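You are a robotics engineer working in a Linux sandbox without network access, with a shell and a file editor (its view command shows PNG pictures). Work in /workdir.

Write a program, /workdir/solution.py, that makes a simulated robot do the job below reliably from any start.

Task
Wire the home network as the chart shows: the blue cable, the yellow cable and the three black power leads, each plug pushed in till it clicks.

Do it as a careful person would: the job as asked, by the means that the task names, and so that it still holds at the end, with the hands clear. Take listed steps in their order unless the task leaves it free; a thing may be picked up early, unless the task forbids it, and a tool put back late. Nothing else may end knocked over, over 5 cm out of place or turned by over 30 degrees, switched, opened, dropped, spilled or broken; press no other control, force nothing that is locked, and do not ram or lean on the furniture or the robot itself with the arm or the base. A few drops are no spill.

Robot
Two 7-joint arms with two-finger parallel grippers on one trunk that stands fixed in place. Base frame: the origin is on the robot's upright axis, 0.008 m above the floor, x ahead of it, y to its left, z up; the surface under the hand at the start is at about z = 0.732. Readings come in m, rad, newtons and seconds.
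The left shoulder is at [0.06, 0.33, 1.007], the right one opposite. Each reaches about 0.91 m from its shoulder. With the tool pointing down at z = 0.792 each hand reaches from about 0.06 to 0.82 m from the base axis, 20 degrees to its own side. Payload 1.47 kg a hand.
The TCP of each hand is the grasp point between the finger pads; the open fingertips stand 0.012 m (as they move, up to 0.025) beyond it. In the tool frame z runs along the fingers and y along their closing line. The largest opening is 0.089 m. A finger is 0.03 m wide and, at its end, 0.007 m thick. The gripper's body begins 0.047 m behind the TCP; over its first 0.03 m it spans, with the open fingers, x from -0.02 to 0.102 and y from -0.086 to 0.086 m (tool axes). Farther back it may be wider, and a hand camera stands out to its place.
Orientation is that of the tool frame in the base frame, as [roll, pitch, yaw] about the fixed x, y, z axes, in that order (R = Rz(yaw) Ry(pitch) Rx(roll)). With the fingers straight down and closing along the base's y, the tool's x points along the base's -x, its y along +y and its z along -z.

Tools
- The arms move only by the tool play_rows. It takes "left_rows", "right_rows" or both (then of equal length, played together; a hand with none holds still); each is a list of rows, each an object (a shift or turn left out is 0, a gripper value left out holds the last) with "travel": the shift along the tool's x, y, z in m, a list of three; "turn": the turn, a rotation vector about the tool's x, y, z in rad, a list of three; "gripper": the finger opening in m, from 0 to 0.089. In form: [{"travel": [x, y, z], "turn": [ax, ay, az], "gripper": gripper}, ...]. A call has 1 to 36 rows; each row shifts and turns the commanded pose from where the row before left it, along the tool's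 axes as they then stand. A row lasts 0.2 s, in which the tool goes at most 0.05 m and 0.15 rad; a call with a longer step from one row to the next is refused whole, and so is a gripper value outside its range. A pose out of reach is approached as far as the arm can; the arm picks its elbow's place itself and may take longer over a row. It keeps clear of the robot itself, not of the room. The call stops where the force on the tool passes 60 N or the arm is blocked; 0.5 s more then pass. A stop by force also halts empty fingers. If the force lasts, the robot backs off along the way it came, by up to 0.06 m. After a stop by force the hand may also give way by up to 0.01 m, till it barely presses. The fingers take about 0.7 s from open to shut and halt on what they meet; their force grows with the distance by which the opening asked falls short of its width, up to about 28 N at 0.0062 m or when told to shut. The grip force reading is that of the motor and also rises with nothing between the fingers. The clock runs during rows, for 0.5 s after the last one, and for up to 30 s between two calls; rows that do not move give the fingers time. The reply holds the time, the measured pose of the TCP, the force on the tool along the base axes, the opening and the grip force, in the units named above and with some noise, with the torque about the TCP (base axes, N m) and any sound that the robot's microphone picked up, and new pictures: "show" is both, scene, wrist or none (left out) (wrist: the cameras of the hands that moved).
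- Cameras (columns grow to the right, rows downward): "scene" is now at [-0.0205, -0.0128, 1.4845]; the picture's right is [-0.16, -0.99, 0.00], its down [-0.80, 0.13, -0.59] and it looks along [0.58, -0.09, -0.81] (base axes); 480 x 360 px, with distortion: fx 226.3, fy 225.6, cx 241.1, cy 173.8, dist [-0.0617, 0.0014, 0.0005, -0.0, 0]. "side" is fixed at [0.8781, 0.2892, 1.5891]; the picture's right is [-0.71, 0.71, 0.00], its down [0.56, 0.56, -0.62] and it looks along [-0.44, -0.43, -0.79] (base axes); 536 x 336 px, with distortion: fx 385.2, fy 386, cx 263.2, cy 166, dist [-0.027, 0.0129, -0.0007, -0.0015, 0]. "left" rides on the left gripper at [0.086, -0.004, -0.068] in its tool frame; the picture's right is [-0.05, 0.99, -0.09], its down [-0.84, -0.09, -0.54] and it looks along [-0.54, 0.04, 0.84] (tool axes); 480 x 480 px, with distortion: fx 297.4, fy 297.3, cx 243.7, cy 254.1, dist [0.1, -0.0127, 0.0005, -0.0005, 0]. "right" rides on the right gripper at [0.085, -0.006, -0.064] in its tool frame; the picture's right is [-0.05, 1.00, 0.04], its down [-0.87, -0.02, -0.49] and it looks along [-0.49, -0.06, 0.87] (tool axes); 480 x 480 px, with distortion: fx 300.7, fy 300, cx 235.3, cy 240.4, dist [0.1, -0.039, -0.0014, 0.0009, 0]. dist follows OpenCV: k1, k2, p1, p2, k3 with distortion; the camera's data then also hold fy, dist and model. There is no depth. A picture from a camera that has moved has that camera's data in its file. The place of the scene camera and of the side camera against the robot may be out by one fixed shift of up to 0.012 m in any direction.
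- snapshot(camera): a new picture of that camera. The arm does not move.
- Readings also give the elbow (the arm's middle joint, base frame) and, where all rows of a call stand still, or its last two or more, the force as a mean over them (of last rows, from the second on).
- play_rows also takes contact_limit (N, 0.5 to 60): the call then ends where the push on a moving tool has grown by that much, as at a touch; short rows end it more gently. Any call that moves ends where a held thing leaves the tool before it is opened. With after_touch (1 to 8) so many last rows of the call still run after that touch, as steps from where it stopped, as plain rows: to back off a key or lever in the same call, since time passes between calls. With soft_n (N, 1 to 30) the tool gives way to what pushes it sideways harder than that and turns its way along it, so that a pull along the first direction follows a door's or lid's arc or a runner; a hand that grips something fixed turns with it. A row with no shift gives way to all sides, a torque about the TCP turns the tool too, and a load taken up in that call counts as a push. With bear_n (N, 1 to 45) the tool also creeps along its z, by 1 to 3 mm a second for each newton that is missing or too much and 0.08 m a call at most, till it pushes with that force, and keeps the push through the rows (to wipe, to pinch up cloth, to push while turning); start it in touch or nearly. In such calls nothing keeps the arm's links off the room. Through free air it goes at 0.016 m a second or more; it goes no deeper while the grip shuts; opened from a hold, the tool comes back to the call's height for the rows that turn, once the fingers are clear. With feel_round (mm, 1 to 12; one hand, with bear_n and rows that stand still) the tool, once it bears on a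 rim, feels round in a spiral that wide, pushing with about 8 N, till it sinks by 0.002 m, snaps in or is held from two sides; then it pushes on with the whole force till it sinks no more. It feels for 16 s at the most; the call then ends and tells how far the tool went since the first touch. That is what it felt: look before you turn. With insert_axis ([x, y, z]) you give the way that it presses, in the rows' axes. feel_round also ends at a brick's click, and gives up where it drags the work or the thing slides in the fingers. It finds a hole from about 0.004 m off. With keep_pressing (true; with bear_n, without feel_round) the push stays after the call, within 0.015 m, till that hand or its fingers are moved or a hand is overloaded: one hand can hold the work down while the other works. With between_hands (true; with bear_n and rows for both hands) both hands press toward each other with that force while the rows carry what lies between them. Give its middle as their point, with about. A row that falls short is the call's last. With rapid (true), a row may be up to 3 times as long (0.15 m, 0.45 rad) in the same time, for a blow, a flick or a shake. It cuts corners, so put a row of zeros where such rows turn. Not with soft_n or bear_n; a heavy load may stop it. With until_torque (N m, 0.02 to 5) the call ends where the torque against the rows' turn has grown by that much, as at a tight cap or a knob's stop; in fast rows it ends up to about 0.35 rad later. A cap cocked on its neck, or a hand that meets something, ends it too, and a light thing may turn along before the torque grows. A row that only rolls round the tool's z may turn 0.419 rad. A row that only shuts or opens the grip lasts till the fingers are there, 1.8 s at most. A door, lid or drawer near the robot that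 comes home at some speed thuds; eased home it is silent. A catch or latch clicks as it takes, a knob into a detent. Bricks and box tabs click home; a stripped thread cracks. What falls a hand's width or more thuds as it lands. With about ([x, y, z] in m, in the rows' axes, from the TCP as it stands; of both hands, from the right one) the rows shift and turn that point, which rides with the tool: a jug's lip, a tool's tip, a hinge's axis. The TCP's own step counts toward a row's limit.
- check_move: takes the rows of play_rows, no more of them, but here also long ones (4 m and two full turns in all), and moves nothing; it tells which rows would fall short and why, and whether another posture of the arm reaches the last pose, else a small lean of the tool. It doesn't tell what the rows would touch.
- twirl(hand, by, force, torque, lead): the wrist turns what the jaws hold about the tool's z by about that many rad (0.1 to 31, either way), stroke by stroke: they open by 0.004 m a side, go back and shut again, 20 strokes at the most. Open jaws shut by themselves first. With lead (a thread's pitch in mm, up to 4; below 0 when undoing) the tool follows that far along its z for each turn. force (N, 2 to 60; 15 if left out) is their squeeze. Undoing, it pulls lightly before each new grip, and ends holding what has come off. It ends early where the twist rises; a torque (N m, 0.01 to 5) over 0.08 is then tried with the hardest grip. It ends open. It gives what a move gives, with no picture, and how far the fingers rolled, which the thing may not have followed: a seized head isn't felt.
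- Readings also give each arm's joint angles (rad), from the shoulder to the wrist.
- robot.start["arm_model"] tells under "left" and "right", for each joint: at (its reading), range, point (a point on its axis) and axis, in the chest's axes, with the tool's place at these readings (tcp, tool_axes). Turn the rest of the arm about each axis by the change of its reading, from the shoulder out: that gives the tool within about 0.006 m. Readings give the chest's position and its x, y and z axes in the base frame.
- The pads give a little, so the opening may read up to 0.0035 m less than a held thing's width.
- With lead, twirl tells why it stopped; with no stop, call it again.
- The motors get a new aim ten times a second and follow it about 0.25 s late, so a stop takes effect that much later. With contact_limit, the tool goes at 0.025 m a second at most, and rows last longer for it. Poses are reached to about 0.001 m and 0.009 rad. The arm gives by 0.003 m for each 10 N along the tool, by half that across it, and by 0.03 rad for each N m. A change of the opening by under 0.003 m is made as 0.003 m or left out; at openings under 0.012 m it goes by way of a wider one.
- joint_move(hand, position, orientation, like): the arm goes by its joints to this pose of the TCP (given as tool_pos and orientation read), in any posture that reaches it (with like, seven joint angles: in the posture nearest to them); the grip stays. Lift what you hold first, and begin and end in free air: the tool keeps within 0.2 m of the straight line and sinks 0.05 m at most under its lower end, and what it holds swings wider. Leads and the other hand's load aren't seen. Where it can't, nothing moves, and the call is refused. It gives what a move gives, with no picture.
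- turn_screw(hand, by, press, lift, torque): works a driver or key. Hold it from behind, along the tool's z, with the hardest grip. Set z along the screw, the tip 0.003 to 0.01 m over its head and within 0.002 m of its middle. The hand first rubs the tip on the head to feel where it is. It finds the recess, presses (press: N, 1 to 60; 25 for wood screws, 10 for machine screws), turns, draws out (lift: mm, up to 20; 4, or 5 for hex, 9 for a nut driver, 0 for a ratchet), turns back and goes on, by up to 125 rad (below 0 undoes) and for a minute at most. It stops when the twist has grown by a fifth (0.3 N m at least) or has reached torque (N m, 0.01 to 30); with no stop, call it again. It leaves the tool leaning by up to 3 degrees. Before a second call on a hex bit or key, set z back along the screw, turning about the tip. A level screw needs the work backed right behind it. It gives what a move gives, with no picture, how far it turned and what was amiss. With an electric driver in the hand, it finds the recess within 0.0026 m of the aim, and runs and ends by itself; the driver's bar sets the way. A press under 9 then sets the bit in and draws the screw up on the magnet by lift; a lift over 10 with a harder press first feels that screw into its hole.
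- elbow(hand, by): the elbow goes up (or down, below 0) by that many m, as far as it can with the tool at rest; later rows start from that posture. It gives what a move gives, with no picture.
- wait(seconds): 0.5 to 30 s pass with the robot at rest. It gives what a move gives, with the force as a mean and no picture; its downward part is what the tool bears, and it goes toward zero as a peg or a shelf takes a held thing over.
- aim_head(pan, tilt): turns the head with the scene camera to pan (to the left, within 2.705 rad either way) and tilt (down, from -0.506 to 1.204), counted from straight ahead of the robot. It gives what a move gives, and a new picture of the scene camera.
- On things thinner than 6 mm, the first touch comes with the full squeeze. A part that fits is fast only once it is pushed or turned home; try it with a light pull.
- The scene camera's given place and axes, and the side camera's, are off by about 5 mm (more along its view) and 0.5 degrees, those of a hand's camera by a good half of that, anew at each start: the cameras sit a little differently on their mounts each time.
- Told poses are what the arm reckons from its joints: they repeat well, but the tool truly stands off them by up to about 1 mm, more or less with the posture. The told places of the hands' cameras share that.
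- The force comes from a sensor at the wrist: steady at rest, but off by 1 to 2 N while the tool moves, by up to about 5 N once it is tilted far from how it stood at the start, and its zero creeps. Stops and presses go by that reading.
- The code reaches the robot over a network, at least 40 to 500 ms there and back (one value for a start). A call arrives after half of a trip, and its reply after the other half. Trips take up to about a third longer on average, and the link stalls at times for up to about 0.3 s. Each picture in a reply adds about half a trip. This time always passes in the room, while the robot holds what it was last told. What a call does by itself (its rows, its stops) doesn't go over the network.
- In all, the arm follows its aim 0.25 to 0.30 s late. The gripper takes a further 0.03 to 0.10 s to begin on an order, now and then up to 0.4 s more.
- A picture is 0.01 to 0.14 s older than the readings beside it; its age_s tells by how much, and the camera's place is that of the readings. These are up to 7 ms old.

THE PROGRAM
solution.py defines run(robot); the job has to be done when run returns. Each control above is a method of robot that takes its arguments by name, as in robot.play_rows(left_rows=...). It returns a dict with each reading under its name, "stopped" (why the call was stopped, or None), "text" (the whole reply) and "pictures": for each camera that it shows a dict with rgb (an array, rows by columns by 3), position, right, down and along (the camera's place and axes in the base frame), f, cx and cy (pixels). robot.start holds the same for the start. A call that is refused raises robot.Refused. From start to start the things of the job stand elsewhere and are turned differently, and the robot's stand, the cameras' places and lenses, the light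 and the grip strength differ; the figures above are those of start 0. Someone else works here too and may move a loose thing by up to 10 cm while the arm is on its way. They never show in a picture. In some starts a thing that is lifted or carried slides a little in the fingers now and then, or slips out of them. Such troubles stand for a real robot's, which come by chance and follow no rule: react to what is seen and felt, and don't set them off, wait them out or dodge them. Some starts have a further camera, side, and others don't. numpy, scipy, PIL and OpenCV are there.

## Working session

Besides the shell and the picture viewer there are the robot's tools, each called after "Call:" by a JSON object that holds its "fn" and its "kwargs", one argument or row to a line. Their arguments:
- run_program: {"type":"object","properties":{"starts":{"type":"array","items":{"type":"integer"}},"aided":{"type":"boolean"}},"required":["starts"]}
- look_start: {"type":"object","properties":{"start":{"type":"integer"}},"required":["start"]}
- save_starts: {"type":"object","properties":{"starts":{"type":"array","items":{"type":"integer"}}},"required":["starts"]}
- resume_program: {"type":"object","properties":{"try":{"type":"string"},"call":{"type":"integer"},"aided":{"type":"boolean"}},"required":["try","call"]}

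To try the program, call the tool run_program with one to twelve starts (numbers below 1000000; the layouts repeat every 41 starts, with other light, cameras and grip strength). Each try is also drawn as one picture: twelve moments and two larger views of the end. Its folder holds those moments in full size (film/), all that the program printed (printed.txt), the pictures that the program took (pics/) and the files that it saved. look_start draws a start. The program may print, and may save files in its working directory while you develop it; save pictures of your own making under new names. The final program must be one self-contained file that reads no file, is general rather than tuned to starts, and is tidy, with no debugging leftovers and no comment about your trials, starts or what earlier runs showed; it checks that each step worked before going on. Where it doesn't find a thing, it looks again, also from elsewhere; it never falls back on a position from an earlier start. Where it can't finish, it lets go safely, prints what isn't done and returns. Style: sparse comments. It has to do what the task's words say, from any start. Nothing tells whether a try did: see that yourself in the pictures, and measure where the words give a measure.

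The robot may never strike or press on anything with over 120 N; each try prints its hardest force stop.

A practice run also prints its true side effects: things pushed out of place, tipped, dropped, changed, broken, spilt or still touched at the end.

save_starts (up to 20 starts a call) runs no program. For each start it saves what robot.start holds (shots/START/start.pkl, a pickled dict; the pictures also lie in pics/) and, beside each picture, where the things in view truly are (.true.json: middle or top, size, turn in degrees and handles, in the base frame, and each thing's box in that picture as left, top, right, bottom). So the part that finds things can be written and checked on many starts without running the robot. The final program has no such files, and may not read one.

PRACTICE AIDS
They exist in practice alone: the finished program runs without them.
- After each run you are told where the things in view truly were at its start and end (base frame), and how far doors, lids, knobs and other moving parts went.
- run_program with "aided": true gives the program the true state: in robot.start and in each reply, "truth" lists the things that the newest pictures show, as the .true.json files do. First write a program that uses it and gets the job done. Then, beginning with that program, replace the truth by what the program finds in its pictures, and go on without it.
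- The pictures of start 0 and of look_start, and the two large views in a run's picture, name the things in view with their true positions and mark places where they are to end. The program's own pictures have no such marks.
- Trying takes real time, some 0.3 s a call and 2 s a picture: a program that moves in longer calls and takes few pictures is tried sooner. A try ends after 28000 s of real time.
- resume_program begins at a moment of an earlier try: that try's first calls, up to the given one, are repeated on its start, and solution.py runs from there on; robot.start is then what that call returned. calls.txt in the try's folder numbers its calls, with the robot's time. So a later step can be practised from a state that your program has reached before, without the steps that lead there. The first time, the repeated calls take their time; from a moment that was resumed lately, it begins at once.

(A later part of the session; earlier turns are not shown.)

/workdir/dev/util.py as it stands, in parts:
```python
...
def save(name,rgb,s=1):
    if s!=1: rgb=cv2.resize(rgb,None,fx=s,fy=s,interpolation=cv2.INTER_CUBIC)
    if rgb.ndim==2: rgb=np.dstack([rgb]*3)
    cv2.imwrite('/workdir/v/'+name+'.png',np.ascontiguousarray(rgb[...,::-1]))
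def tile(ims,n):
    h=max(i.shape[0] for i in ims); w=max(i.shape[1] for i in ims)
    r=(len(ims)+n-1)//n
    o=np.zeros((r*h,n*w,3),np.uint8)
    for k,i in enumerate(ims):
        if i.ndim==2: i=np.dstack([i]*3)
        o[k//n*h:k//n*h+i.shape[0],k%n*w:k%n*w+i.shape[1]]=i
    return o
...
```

```bash
cd /workdir; sed -n 1272,1470p solution.py
```

```text
            stretch = self.arms.stretch(hand, stance(plug.place, plug.pose[3], 0.25, of=TIP))
            if stretch < 1 and self.reaches_socket(hand, plug, self.bench.yaw, 0.25)[0]:
                effort[hand] = stretch + (SIDE[hand] * wrap(plug.pose[3] - self.bench.yaw) < -0.5)
        return min(effort, key=effort.get) if effort else self.nearest_hand(plug.place)

    def choose_grasp(self, hand, plug, views, to_use):
        """The best way to take the plug that the arm reaches, if there is one."""
        arms, bench, grasps = self.arms, self.bench, []
        up = bench.coordinates(plug.place)[2]
        floor = up - plug.kind.half[2] if up > 0.06 else 0.0
        for way in (by_sides, by_ends):
            width, stances, ready, cost = way(plug, bench.table + floor)
            stances = within_wrist(hand, bench, stances)
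            gap = clearance(bench, self.taken(), stances, width + PLAY, floor - 0.006 if floor else 0.074)
            ready &= self.reaches_socket(hand, plug, stances[:, 3] - wrap(plug.pose[3] - bench.yaw), stances[:, 4])
            blocked = clutter(views, stances, width + PLAY, plug)
            cost = (cost + 8 * blocked + 0.7 * (to_use & ~ready) + np.interp(gap, [-0.003, 0, 0.008], [0.85, 0.25, 0])
                    + arms.strain(hand, stances) + 0.3 * count_near(self.grasps, stances[:, :3], 0.007))
            able = (gap > (-0.003 if way is by_ends else 0.002)) & (arms.stretch(hand, stances) < 1.03)
            grasps += [Grasp(stances[k], width, way is by_ends, bool(ready[k]), blocked[k], cost[k])
                       for k in np.flatnonzero(able & np.isfinite(cost))]
        while grasps:
            best = min(grasps, key=lambda grasp: grasp.cost)
            if arms.reaches(hand, self.over(hand, best.stance)):
                return best
            wrists = in_room(np.array([[0, 0, -0.15]]), np.array([one.stance for one in [best] + grasps]))[:, 0]
            grasps = list(itertools.compress(grasps, np.linalg.norm(wrists[1:] - wrists[0], axis=1) > 0.025))
        return None

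    def misses(self, plug):
        return count_near(self.visits, plug.place, 0.012)

    def fetch(self, plug, to_use):
        """Takes a plug in hand; where it can't be got at, shifts it instead. Tells whether it is held."""
        unsure, misses = len(self.leads.partners(plug)) > 1, self.misses(plug)
        hand = self.hand_for(plug) if to_use and not (unsure or misses or plug.rolls) else self.nearest_hand(plug.place)
        views, found = self.inspect(hand, plug)
        if not found:
            self.uncover(plug, views)
            return False
        self.park(OTHER[hand])
        self.arms.swing_elbow(hand)
        grasp = self.choose_grasp(hand, plug, views, to_use)
        self.visits.append(plug.place)
        awkward = not grasp or grasp.clutter > 0.13 or self.bench.margin(plug.place) < 0
        if not grasp or plug.caught or misses % 3 == (0 if awkward else 2):
            if self.tow(plug, views, 0.14 if grasp and misses < 2 else 0.3) or not grasp:
                return False
        if self.pick(hand, plug, grasp):
            self.visits.pop()
            if unsure and hand == plug.end:
                self.tug()
                self.park(OTHER[hand])
        return self.hold is not None

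    def reach_round(self, hand, plug, grasp):
        """Brings the open fingers round a plug, if it is still in its place. Tells how far they fell short."""
        arms, goal = self.arms, grasp.stance
        self.grasps.append(goal[:3])
        way = arms.begin_turn(hand, self.over(hand, backed(goal, 0.042)))
        if not arms.move({hand: way}, 0.03, grasp.width + PLAY, look=True):
            return np.inf
        view, at_rest = paint(arms.view(hand), self.bench), arms.force(hand)
        pose, match = climb(lambda poses: outline_match([view], plug.colour, poses, 0.0015),
                            plug.pose, [0.0007, 0.0007, 0, 0.03, 0, 0], 1)
        if match < 0.4 * plug.match or np.linalg.norm(pose[:3] - plug.place) > 0.004:
            return np.inf
        for above, step, force in ((0.014, 0.005, 6), (0, 0.002, 5), (0, 0.002, 5)):
            arms.guarded(hand, [backed(goal, above)], step, force)
            short = np.linalg.norm(arms.now[hand][:3] - goal[:3])
            if short < 0.002 or np.linalg.norm(arms.force(hand) - at_rest) > 3:
                break
        return short

    def pick(self, hand, plug, grasp):
        arms, round_nose = self.arms, plug.colour == 'black'
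        short = self.reach_round(hand, plug, grasp)
        spare = arms.grip(hand, 0) - grasp.width if short < 0.005 else -1
        least, most = (-0.018 if plug.steep else -0.003, 0.014) if grasp.endwise else (-0.003, 0.0055)
        if not least < spare < most:
            if plug.match < 0.5 and -1 < spare < least:
                self.mirages.append(plug.place)
            arms.grip(hand, grasp.width + PLAY)
            self.withdraw(hand)
            return False
        square = -0.0009 < spare < 0.0016 or round_nose and spare > 0.004
        (point, tool), (yaw, tilt, lean) = tool_pose(arms.reading, hand), grasp.stance[3:]
        if not grasp.endwise:
            tilt = np.clip(np.arctan(-(plug.axis @ tool[:, 2]) / (plug.axis @ tool[:, 0])), -0.55, 0.6)
            plug.pose[2] = max(plug.pose[2], self.bench.table + plug.kind.half[2] + spare / 2 * (spare > 0.0016))
            plug.rolls = 0 if round_nose or square else (1, 1, -1, -1)[plug.tries % 4]
        elif plug.rolls:
            tilt, plug.rolls = -tilt, plug.rolls - np.sign(plug.rolls)
        self.hold = Hold(hand, plug, grasp, (plug.tip - point) @ tool * [1, grasp.endwise, 1],
                         yaw - self.bench.yaw - wrap(plug.pose[3] - self.bench.yaw), tilt, lean,
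                         grasp.ready and square and short < 0.004)
        arms.guarded(hand, [backed(arms.now[hand], 0.028)], 0.008, 12)
        return self.holding()

    def holding(self):
        if self.hold and self.arms.opening(self.hold.hand) < min(0.009, 0.75 * self.hold.grasp.width):
            self.release()
        return self.hold is not None

    def release(self):
        hold, self.hold = self.hold, None
        self.arms.grip(hold.hand, max(hold.grasp.width + PLAY, self.arms.opening(hold.hand) + 0.006))
        self.withdraw(hold.hand)

    def held(self):
        """The held plug's tip and yaw; its pose is brought up to date."""
        hold, now = self.hold, self.arms.now[self.hold.hand]
        tip, yaw, kind = now[:3] + tool_axes(*now[3:]) @ hold.tip, now[3] - hold.turn, hold.plug.kind
        hold.plug.pose = hold.plug.trusted = np.r_[tip - heading(yaw) * (kind.half[0] + kind.nose), yaw, 0, 0]
        return tip, yaw

    def carry(self, *goals):
        """Carries the held plug through the stances; if its cord catches, tries once more from higher up."""
        for height in (CARRY_HEIGHT, 2 * CARRY_HEIGHT):
            if self.holding():
                arms, hand = self.arms, self.hold.hand
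                way = self.over(hand, goals[0], height + self.hold.tip[2]) + list(goals[1:])
                arrived = arms.guarded(hand, way, 0.03, 9)
                if not arrived:
                    arms.guarded(hand, [moved(arms.now[hand], 0.012 * unit(arms.force(hand)))], 0.004, 25)
                self.held()
                if arrived:
                    return self.holding()
        return False

    def astray(self, hand, plug):
        """Whether the hand has to be turned half round to take the plug, and can't get to the socket like that."""
        return (SIDE[hand] * wrap(plug.pose[3] - self.bench.yaw) < -0.5
                and not self.reaches_socket(hand, plug, self.bench.yaw + np.pi, -0.12)[0])

    def lay_down(self, clear_of=None):
        """Lays the held plug on a bare spot: out of another plug's way, else where a hand can go on to its socket."""
        arms, hold, bench = self.arms, self.hold, self.bench
        plug, yaw = hold.plug, self.held()[1]
        near, next_hand = plug.place, self.nearest_hand(self.sockets[plug.socket])
        if clear_of and crosses(clear_of, plug):
            near = near + 0.08 * heading(clear_of.pose[3] + np.copysign(np.pi / 2, wrap(clear_of.pose[3] - yaw)))
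        elif self.astray(next_hand, plug) and not hold.grasp.endwise:
            near, yaw = near - SIDE[next_hand] * 0.18 * bench.along, bench.yaw + SIDE[next_hand] * 0.45
        along, out, turn = lattice(np.arange(-0.03, 0.77, 0.015), np.arange(0.08, 0.265, 0.01), span(0.5, 0.5)).T
        yaws = bench.yaw + np.clip(yaw - bench.yaw + turn, -1.9, 1.9)
        places = bench.point(along, out, 0.003)
        tips = places + heading(yaws) * (plug.kind.half[0] + plug.kind.nose) + UP * (plug.kind.half[2] - 0.0025)
        stances, way = hold.at(tips, yaws), places - near
        cost = np.linalg.norm(way, axis=1) + np.maximum(0, -way @ heading(yaw)) + 0.06 * np.abs(turn)
        cost += 2 * arms.strain(hold.hand, stances + np.r_[UP * 0.04, 0, 0, 0], 0.955)
        cost += clearance(bench, self.taken(), stances, 0.04) < 0.004
        cost += SIDE[hold.hand] * (stances[:, 3] - bench.yaw) < -0.5
        cost += 3 * np.maximum(0, 0.08 + 0.05 * ramp(np.abs(yaws - bench.yaw), 1.0, 1.8) - out)
        tails = places - TAIL * heading(yaws)
        cost += 5 * np.maximum(0, 0.03 - bench.margin(tails)) + 0.1 * (SIDE[next_hand] * (yaws - bench.yaw) < -0.4)
        if clear_of:
            cost += under_cord(bench, clear_of, places, 0.025)
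        else:
            cost += arms.strain(next_hand, stance(places, yaws, 0.1, of=TIP), 0.88)
        partners = [other for other in self.leads.partners(plug) if other.match]
        cost += sum(far_end_cost(bench, plug, other, places) for other in partners)
        for far in [tails] + [other.place for other in partners]:
            cost += sum(0.1 * covers(places, far, one.place) for one in self.loose() if one.match and one is not plug)
        best = np.argsort(cost)[:700]
        crowd = crowding(self.views, np.c_[places, yaws][best])
        k = best[(cost[best] + 4 * crowd).argmin()]
        if self.carry(moved(stances[k], UP * 0.02)):
            arms.guarded(hold.hand, [stances[k]], 0.003, 4)
        self.set_down()

    def set_down(self):
        """Lowers a held plug onto whatever is under it, clear of the devices, and lets go."""
        if not self.hold:
            return
        arms, hold = self.arms, self.hold
        _, out, up = self.bench.coordinates(self.held()[0])
        if up > 0.018:
            clear = moved(arms.now[hold.hand], self.bench.out * max(0, 0.04 - out))
            arms.guarded(hold.hand, [clear], 0.004, 25)
            arms.guarded(hold.hand, [moved(clear, UP * (hold.plug.kind.half[2] - up))], 0.003, 6)
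            self.held()
        self.release()

    # ---- shifting a plug that can't be got at

    def uncover(self, plug, views):
        """A plug that isn't seen may lie under another cable, where it last was; its cord then draws it out."""
        if plug.match < 0.5 and plug.trusted is not None:
            looked_there, plug.pose = np.linalg.norm(plug.place - plug.trusted[:3]) < 0.03, plug.trusted
            if looked_there and occupied(views, plug.place + span(0.008, 0.002)[:, None] * plug.axis).mean() > 0.6:
                self.tow(plug, views, 0.14)

    def tow(self, plug, close_views, longest):
        """Drags a plug to a freer place by its cord, a caught one out from under the cords that cross it.

        Tells whether there was a place to take the cord.
        """
        bench, views = self.bench, close_views + self.views
```

View /workdir/runs/032_start1570/film.png

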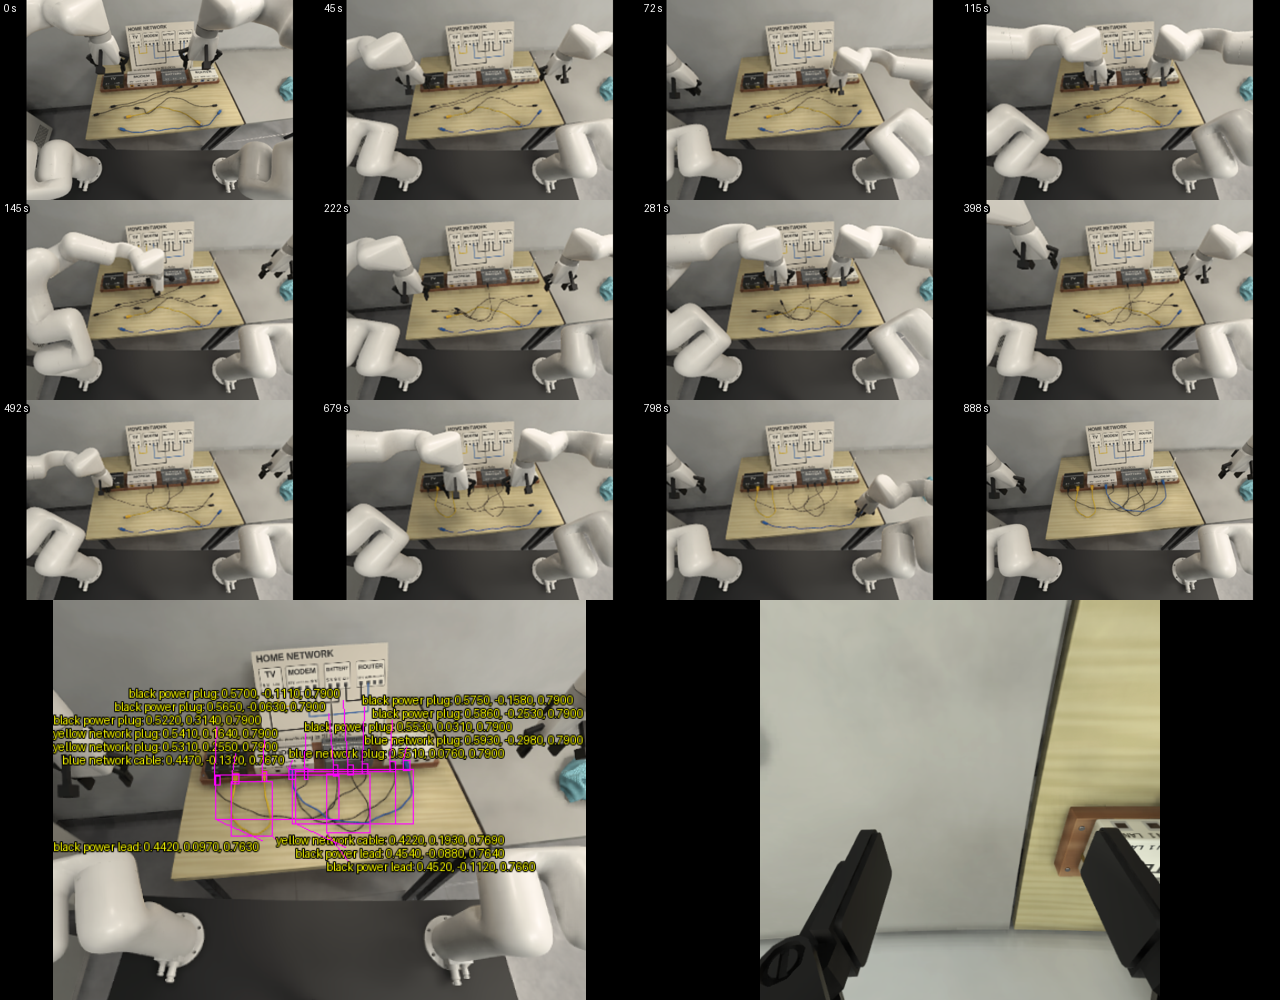

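```bash
cd /workdir/runs/032_start1570; ls; ls pics | grep png | tr '\n' ' ' | sed 's/.png//g; s/_left/l/g; s/_right/r/g'; echo; head -5 calls.txt; cat ../../dev/wrap.py; cat ../../dev/util.py; cat pics/$(ls pics | grep json | sed -n 20p)
```

```text
calls.txt
film
film.png
pics
printed.txt
solution.py
000l 000r 000_scene 000_side 004l 004r 005l 005r 007l 007r 008l 008r 009l 009r 011l 011r 012l 012r 015l 016l 017l 017r 019l 019r 020l 020r 021l 021r 040r 041r 043r 046r 060l 060r 061l 061r 062l 062r 064l 064r 069r 070r 071r 074l 075l 077l 090l 090r 092l 092r 093l 093r 094l 094r 098r 099r 100r 103r 116l 116r 118l 118r 119l 119r 120l 120r 125l 126l 127l 133l 144l 144r 145l 145r 146l 146r 148l 148r 151l 152l 153l 159l 170l 170r 172l 172r 173l 173r 174l 174r 177l 178l 179l 182l 194l 194r 195l 195r 196l 196r 197l 197r 201l 202l 203l 208l 221l 221r 222l 222r 223l 223r 224l 224r 227l 228l 229l 234l 246l 246r 247l 247r 248l 248r 249l 249r 252l 253l 254l 259l 271l 271r 272l 272r 273l 273r 274l 274r 277r 278r 279r 283r 297l 297r 298l 298r 299l 299r 300l 300r 303r 304r 305r 307r 320l 320r 321l 321r 323l 323r 324l 324r 328r 329r 330r 335r 347l 347r 348l 348r 349l 349r 350l 350r 353l 354l 355l 359l 370l 370r 371l 371r 372l 372r 373l 373r 376r 377r 378r 381r 393l 393r 394l 394r 395l 395r 396l 396r 400l 401l 402l 407l 418l 418r 419l 419r 420l 420r 421l 421r 
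1 4.7 s joint_move
2 9.1 s joint_move
3 10.7 s play_rows
4 15.1 s play_rows
5 17.2 s play_rows


import pickle as _pk, time as _tm, traceback as _tb
_run = run
class _Proxy:
    def __init__(s, robot):
        s._r = robot; s.start = robot.start; s.Refused = robot.Refused; s.t0 = _tm.time(); s.n = 0; s.t = 0; s.truth = {}
        s.f = open('log.pks', 'wb'); s._put('start', {}, robot.start)
    def _put(s, name, k, r):
        r = dict(r)
        r['pictures'] = {c: {**p, 'rgb': cv2.imencode('.jpg', p['rgb'][..., ::-1], [1, 96, cv2.IMWRITE_JPEG_SAMPLING_FACTOR, cv2.IMWRITE_JPEG_SAMPLING_FACTOR_444])[1], 'jpg': 1} for c, p in (r.get('pictures') or {}).items()}
        if r.get('truth'): s.truth[s.n] = r['truth']
        tag = '/'.join(f.name for f in _tb.extract_stack()[-8:-2] if f.name not in ('call', 'move', 'run', '<module>', 'view', 'work', 'step'))
        _pk.dump((tag, name, r, k), s.f); s.f.flush()
    def __getattr__(s, name):
        def f(**k):
            r = getattr(s._r, name)(**k)
            if name == 'check_move': return r
            s.n += 1; s._put(name, k, r); s.t = r.get('t', s.t)
            if r.get('heard'): dbg('HEARD', r['heard'])
            if r.get('stopped') and 'changed by as much' not in r['stopped']: dbg('STOP', r['stopped'][:170])
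            if name == 'joint_move': dbg('JOINT_MOVE')
            for l in r['text'].split('\n'):
                if 'out of reach' in l and name != 'elbow': dbg('SHORT', l[:250])
            return r
        return f
def tell(job, p, fine=False):
    if p.pose is None: return None
    s, d, h = job.bench.coordinates(p.place) * 1000
    o = '%s%d(%d,%d,%d,%d m%.2f' % (p.colour[2], job.plugs.index(p), s, d, h, np.degrees(wrap(p.pose[3] - job.bench.yaw)), p.match)
    T = [t for n, ts in _P.truth.items() if n > _P.n - (1 if fine else 4) for t in ts if 'plug' in t['name'] and p.colour in t['name']]
    if T:
        t = min(T, key=lambda t: np.linalg.norm(t['centre'] - p.place)); a = heading(np.radians(t['yaw'] + 90))
        e = (p.place - t['centre'] + a * .0015 * (p.colour != 'black')) * 1000; ay = np.degrees(wrap(p.pose[3] - np.radians(t['yaw'] + 90)))
        if fine or np.linalg.norm(e) > 8 or abs(ay) > 20: o += ' %s %.1f %.1f %.1f %d t%d' % ('e' if np.linalg.norm(e) < 3 and abs(ay) < 6 else 'ERR', e @ a, np.cross(a, e)[2], e[2], ay, t['tilt'])
    return o + ')'
def truly(job):
    h = job.hold; b = job.bench; p, R = tool_pose(job.arms.reading, h.hand); mouth = job.sockets[h.plug.socket]
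    o = 'tip %s rot %s F %s w %.1f' % (np.round((job.held()[0] - mouth) @ b.axes.T * 1000, 1), np.round(np.degrees(job.arms.now[h.hand] - job.before_socket(0))[3:]).astype(int), np.round(job.arms.force(h.hand) @ b.axes.T).astype(int), job.arms.opening(h.hand) * 1000)
    T = [t for t in _P.truth.get(_P.n, []) if 'plug' in t['name'] and h.plug.colour in t['name']]
    if T:
        t = min(T, key=lambda t: np.linalg.norm(t['centre'] - p))
        o += ' true %s %d %d slip %d' % (np.round((t['centre'] - mouth) @ b.axes.T * 1000).astype(int), t['tilt'] - 90, t['yaw'] + 90 - np.degrees(b.yaw), ((t['centre'] - p) @ R)[0] * 1000)
    return o
def dbg(*a):
    with np.printoptions(precision=3, suppress=True, linewidth=400):
        print('[c%d t%.0f r%.0f]' % (_P.n, _P.t, _tm.time() - _P.t0), *[round(float(x), 4) if isinstance(x, float) else x for x in a], flush=True, file=_D)
_step = Wiring.step
def _logged_step(job):
    with open('state.pks', 'ab') as f:
        _pk.dump((_P.n, job.bench.row, job.bench.table, job.sockets, job.links, job.arms.shift, job.arms.cast, dict(job.arms.now),
                  [dict(vars(p)) for p in job.plugs]), f)
    if _tm.time() - _P.t0 > _LIMIT: raise Stuck('dev time limit')
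    try:
        return _step(job)
    except (Stuck, _P.Refused):
        raise
    except Exception:
        dbg('CRASH', _tb.format_exc()); _P.crashes = getattr(_P, '__dict__').get('crashes', 0) + 1
        if _P.crashes > 2: raise Stuck('crashes')
        if job.hold: job.set_down()
Wiring.step = _logged_step
_LIMIT = 3200
_BEHIND = False
def _experiment():
    def work(job):
        job.find_devices(); job.read_links(); job.survey()
        with open('state.pks', 'ab') as f:
            _pk.dump((_P.n, job.bench.row, job.bench.table, job.sockets, job.links, job.arms.shift, job.arms.cast, dict(job.arms.now), [dict(vars(p)) for p in job.plugs]), f)
        dbg('CAST', job.arms.cast, [np.round([f[0] for f in job.arms.fits[h]], 2) for h in HANDS])
        for p in job.plugs[:2] + job.plugs[6:9:2] + job.plugs[7:8]:
            if p.match: job.inspect(job.nearest_hand(p.place), p)
        job.plugs = []
    Wiring.work = work; Wiring.finish = lambda job: None
def run(robot):
    global _P, _D, _BEHIND, _LIMIT
    _D = open('dbg.txt', 'w'); _P = _Proxy(robot)
    # _experiment()
    _run(_P)
    print('real time %.0f' % (_tm.time() - _P.t0))
import pickle, json, numpy as np, cv2, glob, os
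def load(n): return pickle.load(open(f'/workdir/shots/{n}/start.pkl','rb'))
def truth(n):
    out={}
    for f in glob.glob(f'/workdir/shots/{n}/pics/*.true.json'):
        for t in json.load(open(f))['things']:
            out[(t['name'],tuple(t['centre']))]=t
    return list(out.values())
def save(name,rgb,s=1):
    if s!=1: rgb=cv2.resize(rgb,None,fx=s,fy=s,interpolation=cv2.INTER_CUBIC)
    if rgb.ndim==2: rgb=np.dstack([rgb]*3)
    cv2.imwrite('/workdir/v/'+name+'.png',np.ascontiguousarray(rgb[...,::-1]))
def tile(ims,n):
    h=max(i.shape[0] for i in ims); w=max(i.shape[1] for i in ims)
    r=(len(ims)+n-1)//n
    o=np.zeros((r*h,n*w,3),np.uint8)
    for k,i in enumerate(ims):
        if i.ndim==2: i=np.dstack([i]*3)
        o[k//n*h:k//n*h+i.shape[0],k%n*w:k%n*w+i.shape[1]]=i
    return o
def lab(im,t):
    im=np.ascontiguousarray(im.copy()); cv2.putText(im,str(t),(3,15),0,.5,(255,255,0),1); return im
def rundir(k): return sorted(glob.glob('/workdir/runs/%03d_*'%k))[0]
def log(k): return pickle.load(open(rundir(k)+'/log.pkl','rb'))
def pics(k): return [(t,c,p) for t,n,r in log(k) for c,p in (r.get('pictures') or {}).items()]
class Cam:
    def __init__(s,p):
        s.rgb=p['rgb']; s.o=np.array(p['position'],float)
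        R=np.array([p['right'],p['down'],p['along']],float); u,_,vt=np.linalg.svd(R); s.R=u@vt
        s.K=np.array([[p['f'],0,p['cx']],[0,p.get('fy',p['f']),p['cy']],[0,0,1.]]); s.d=np.array(p.get('dist',[0]*5),float)
    def px(s,P):
        c=(np.asarray(P,float)-s.o)@s.R.T
        z=np.maximum(c[...,2],1e-3); x=c[...,0]/z; y=c[...,1]/z; r=np.minimum(x*x+y*y,2.2)
        k1,k2,p1,p2,k3=s.d; g=1+r*(k1+r*(k2+r*k3))
        u=x*g+2*p1*x*y+p2*(r+2*x*x); v=y*g+p1*(r+2*y*y)+2*p2*x*y
        return np.stack([s.K[0,0]*u+s.K[0,2],s.K[1,1]*v+s.K[1,2]],-1)
    def ray(s,uv):
        n=cv2.undistortPoints(np.array(uv,float).reshape(-1,1,2),s.K,s.d).reshape(-1,2)
        d=np.c_[n,np.ones(len(n))]@s.R; d/=np.linalg.norm(d,axis=1)[:,None]
        return d.reshape(np.shape(uv)[:-1]+(3,))
    def sample(s,P,img=None):
        m=s.px(P).astype(np.float32)
        return cv2.remap(s.rgb if img is None else img,m[...,0],m[...,1],cv2.INTER_CUBIC)
def tri(obs):
    A=np.zeros((3,3)); b=np.zeros(3)
    for c,uv in obs:
        d=c.ray(uv); M=np.eye(3)-np.outer(d,d); A+=M; b+=M@c.o
    P=np.linalg.solve(A,b)
    return P,[np.round(c.px(P)-uv,1) for c,uv in obs]
def grid(o,u,v,us,vs): return np.asarray(o)+np.asarray(us)[None,:,None]*np.asarray(u)+np.asarray(vs)[:,None,None]*np.asarray(v)
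from scipy.spatial.transform import Rotation as Rot
def pose(r,h): return np.array(r[h+'_tool_pos']),Rot.from_euler('xyz',r[h+'_orientation']).as_matrix()
STARTS=[n for n in range(41) if n!=8]
def log2(k):
    d=rundir(k) if isinstance(k,int) else k
    f=open(d+'/log.pks','rb');out=[]
    while 1:
        try: e=pickle.load(f)
        except Exception: return out
        for c,p in e[2]['pictures'].items(): e[2]['pictures'][c]=Lazy(p)
        if out:
            for k_,v in out[-1][2].items():
                if k_.startswith(('left_','right_')): e[2].setdefault(k_,v)
        out.append(e)
class Lazy(dict):
    def __getitem__(s,k):
        v=dict.__getitem__(s,k)
        return cv2.imdecode(v,1)[...,::-1 if s.get('jpg') else 1] if k=='rgb' else v
def states(d):
    f=open(d+'/state.pks','rb'); S=[]
    while 1:
        try: S.append(pickle.load(f))
        except Exception: return S
D10=[1,3,5,6,19,24,32,40]
def data10(n):
    from src import View
    d='/workdir/runs/010_start%d'%n; L=log2(d); row,S,tz,shift,T=pickle.load(open(d+'/meta.pkl','rb'))
    T.sort(key=lambda t:-t['centre'][1]); V=lambda i,h:View(L[i][2],h,shift[h])
    survey=[V(i,h) for h in ('left','right') for i in (8,7)]
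    close=[[V(9+3*(k%5)+j,'left' if k<5 else 'right') for j in range(3)] for k in range(10)]
    return row,tz,T,V(6,'left'),survey,close,L
def surveys(d):
    """(state, bench, views) for each step of a run"""
    from src import View,Bench,paint
    L=log2(d)
    for st in states(d):
        idx=[i for i in range(st[0]+1) if 'survey' in L[i][0] and L[i][2]['pictures']]
        k=len(idx)-1
        while k and idx[k]-idx[k-1]<4 and idx[-1]-idx[k-1]<8: k-=1
        b=Bench(st[1],st[2])
        yield st,b,(lambda st=st,b=b,ii=idx[k:]:[paint(View(L[i][2],h,st[5][h]),b) for i in ii for h in L[i][2]['pictures']])
{"position": [0.4114, -0.0827, 1.0186], "right": [-0.068, 0.9955, 0.0669], "down": [0.1578, -0.0554, 0.9859], "along": [0.9851, 0.0775, -0.1533], "f": 290.8, "cx": 231.6, "cy": 237.8, "fy": 291.9, "dist": [0.1, -0.0262, 0.0015, -0.0005, 0], "model": "radial", "age_s": 0.027}
```

```bash
cd /workdir/dev; cat > pr.py <<'E'
# pr.py RUN name... : pictures of a log-less run, turned upright
import sys; from util import *
from PIL import Image
H={'l':'_left','r':'_right'}
ims=[lab(np.ascontiguousarray(np.array(Image.open('/workdir/runs/%s/pics/%s.png'%(sys.argv[1],a[:-1].zfill(3)+H[a[-1]])).convert('RGB'))[::-1,::-1]),a) for a in sys.argv[2:]]
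save('a',tile(ims,min(3,len(ims))),0.9)
E
python3 pr.py 032_start1570 21l 64l 94l 120l 148l 174l
```

```text
(no output)
```

View /workdir/v/a.png

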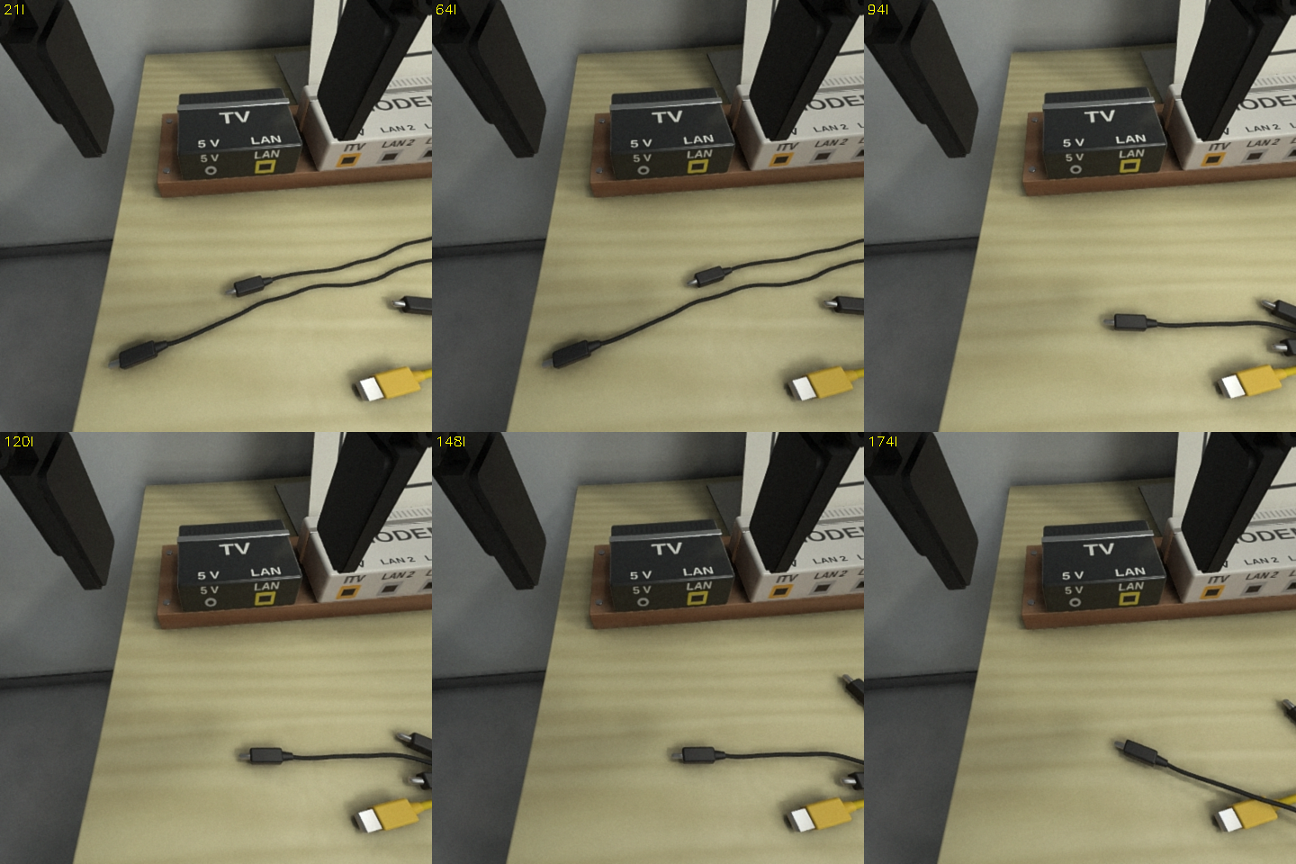

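```bash
cd /workdir/dev; python3 pr.py 032_start1570 62l 62r 74l 93l 93r 75l 77l 146l 146r; sed -n 28,85p ../runs/032_start1570/calls.txt | awk '{printf "%s:%s:%s ", $1,$2,$4}' | sed 's/:play_rows//g'
```

```text
28:72.3 29:75.2 30:77.0 31:78.9 32:80.4 33:81.9:elbow 34:82.2:check_move 35:86.0 36:88.1 37:90.3 38:91.5 39:93.3 40:100.7 41:102.9 42:104.1 43:105.2 44:108.0 45:110.8 46:113.1 47:114.7 48:117.0 49:119.7:joint_move 50:121.3:joint_move 51:123.3 52:125.6 53:127.7 54:129.2 55:132.7 56:135.8 57:137.7 58:139.6 59:145.2 60:147.7 61:149.4 62:150.3 63:151.5 64:159.6 65:160.9 66:162.1 67:163.3 68:165.9 69:171.3 70:173.5 71:175.2 72:177.4 73:180.1:joint_move 74:182.9 75:184.9 76:186.8 77:188.4 78:189.9:elbow 79:190.2:check_move 80:193.2 81:195.3 82:197.7 83:198.8 84:200.7 85:210.4 
```

View /workdir/v/a.png

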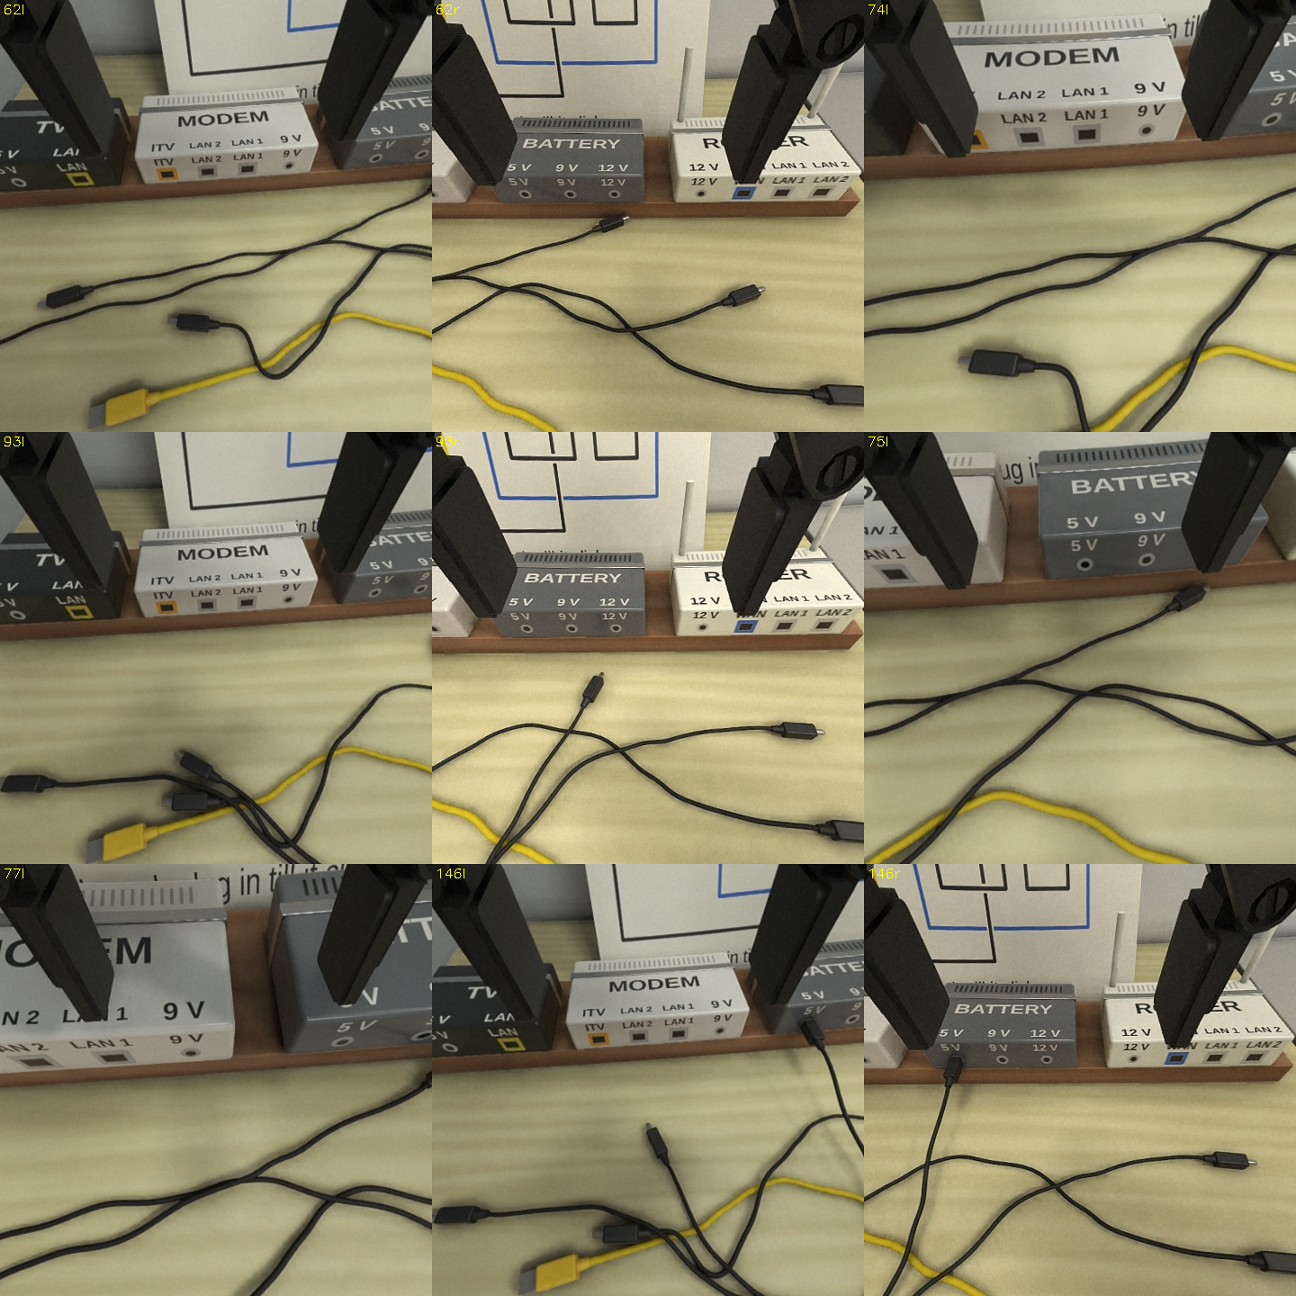

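Call:
{"fn": "save_starts", "kwargs": {
  "starts": [1570,1352]
}}

```text
shots/1570: start.pkl, pics/000_scene.true.json, pics/000_right.true.json, pics/000_left.true.json, pics/000_side.true.json
shots/1352: start.pkl, pics/000_scene.true.json, pics/000_right.true.json, pics/000_left.true.json, pics/000_side.true.json
```

View /workdir/runs/032_start1352/film.png

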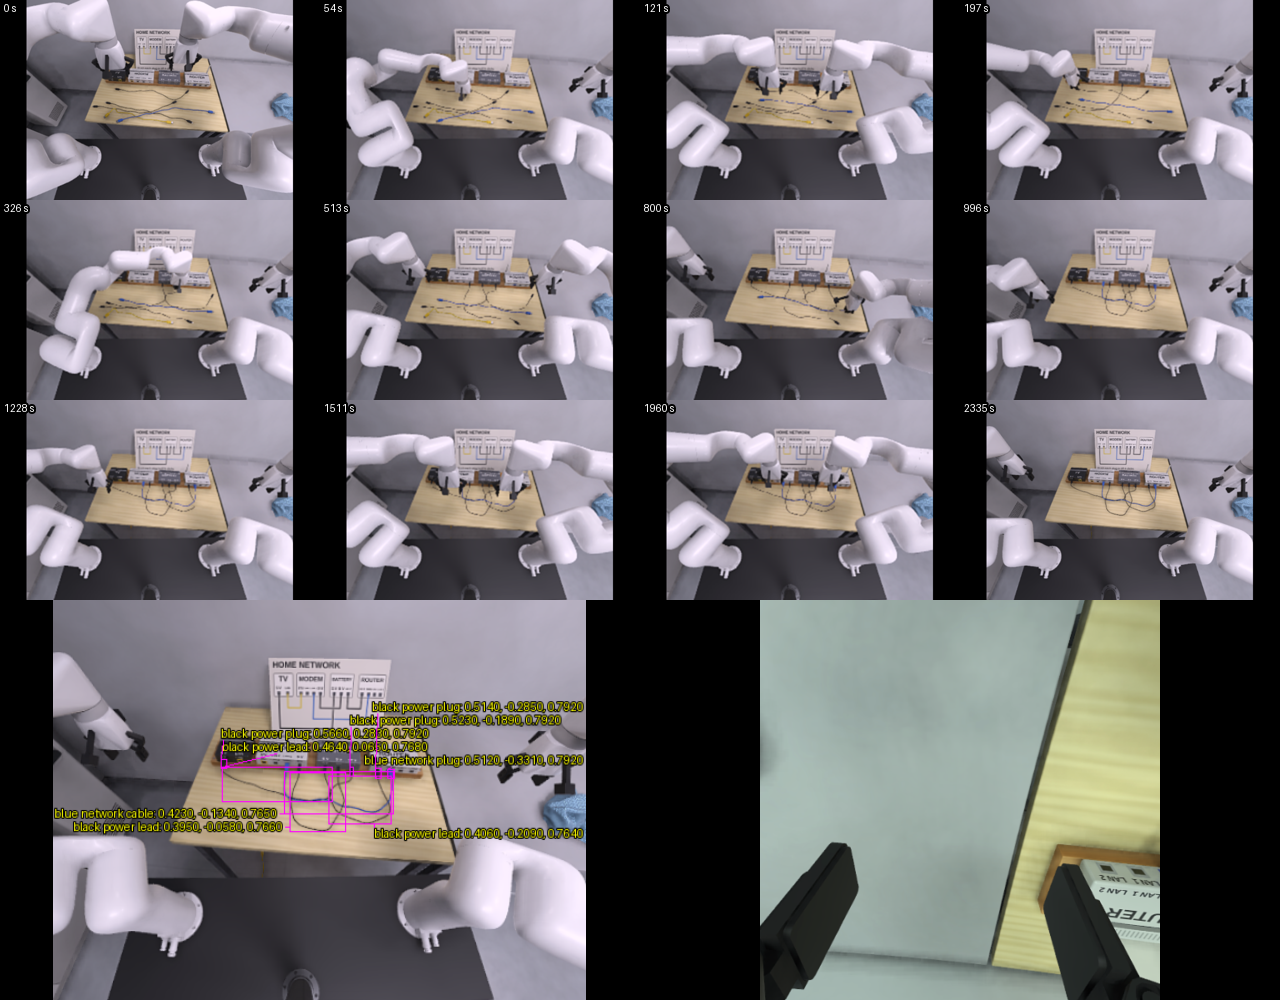

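```bash
cd /workdir/runs/032_start1352; ls pics | grep png | sort -n | head -230 | tr '\n' ' ' | sed 's/.png//g; s/_left/l/g; s/_right/r/g'; cat ../../dev/mk.sh ../../dev/build.sh
```

```text
000l 000r 000_scene 000_side 004l 004r 005l 005r 007l 007r 008l 008r 009l 009r 011l 011r 012l 012r 015l 016l 017l 017r 019l 019r 020l 020r 021l 021r 042l 044l 045l 051l 065l 065r 066l 066r 068l 068r 069l 069r 073r 074r 075r 079r 094l 094r 095l 095r 097l 097r 098l 098r 101l 103l 104l 108l 114r 117r 125l 125r 126l 126r 127l 127r 129l 129r 132r 133r 134r 138r 149l 149r 150l 150r 151l 151r 153l 153r 156l 157l 158l 163l 176l 176r 178l 178r 179l 179r 180l 180r 183l 184l 185l 190l 201l 201r 202l 202r 203l 203r 204l 204r 208l 209l 210l 213l 228l 228r 229l 229r 231l 231r 232l 232r 236l 237l 238l 243l 254l 254r 255l 255r 256l 256r 257l 257r 261l 262l 263l 267l 279l 279r 280l 280r 281l 281r 282l 282r 286l 287l 288l 293l 314l 314r 315l 315r 316l 316r 317l 317r 318r 321l 322l 323l 324l 324r 325l 325r 326l 326r 327l 327r 329r 333l 334l 335l 336l 336r 337l 337r 338l 338r 339l 339r 340r 343l 344l 345l 346l 346r 348l 348r 349l 349r 350l 350r 351r 354r 355r 356r 359r 371l 371r 372l 372r 373l 373r 374l 374r 375r 378r 379r 380r 384r 404l 404r 405l 405r 406l 406r 407l 407r 408r 411r 412r 413r 418r 431l 431r 432l 432r 433l 433r 434l 434r 435r 438l 439l 440l 445l cd /workdir/dev; cat p[0-9]_*.py > src.py
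cd /workdir/dev; sh mk.sh; cat src.py wrap.py > ../solution.py; cd ..; python3 -c "import solution"
```

```bash
cd /workdir/dev; python3 pr.py 032_start1352 255l 279l 280l 280r 286l 287l 293l 314l 315l; grep -n "" ../runs/032_start1352/calls.txt | sed -n 245,290p | awk '{printf "%s:%s:%s ", $1,$2,$4}' | sed 's/:play_rows//g; s/\([0-9]*\):[0-9]*:/\1:/g'
```

```text
245:572.5 246:573.9:elbow 247:574.1:check_move 248:577.0 249:580.2 250:582.2 251:584.2 252:585.5 253:587.2 254:599.5 255:600.5 256:603.0 257:610.3 258:613.0 259:615.6 260:618.3 261:622.1 262:633.7 263:639.8 264:641.7 265:642.8 266:643.8 267:646.7 268:650.9 269:653.8 270:655.3 271:657.3 272:659.8 273:661.7:joint_move 274:664.8 275:666.4 276:668.2 277:669.9 278:672.7 279:674.8 280:676.2 281:678.4 282:680.8 283:682.7:joint_move 284:684.3:joint_move 285:686.7 286:688.8 287:690.5 288:692.3 289:694.3 290:696.3 
```

View /workdir/v/a.png

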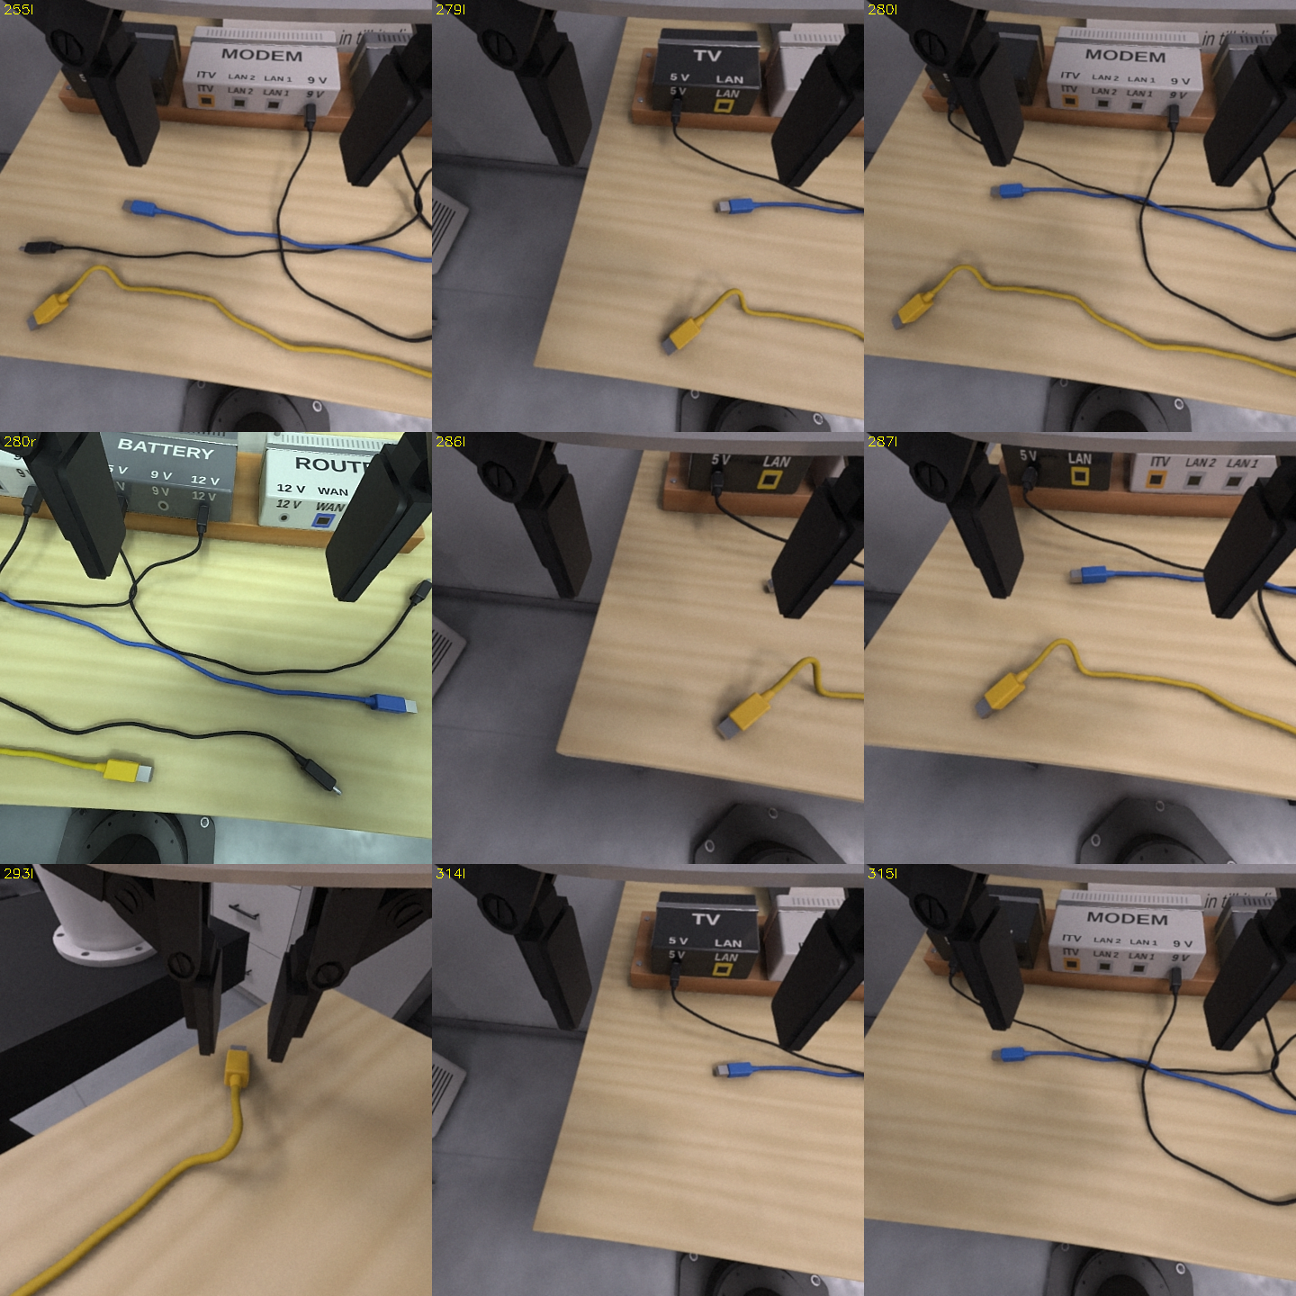

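```bash
cd /workdir; cat > solution.py <<'E'
def run(robot):
    print({k: robot.start[k] for k in robot.start if k.startswith('left_')})
    r = robot.snapshot(camera='scene')
    for t in r.get('truth') or []:
        if 'yellow' in t['name']: print(t)
    try: robot.snapshot(camera='side')
    except Exception: pass
E
```

```text
(no output)
```

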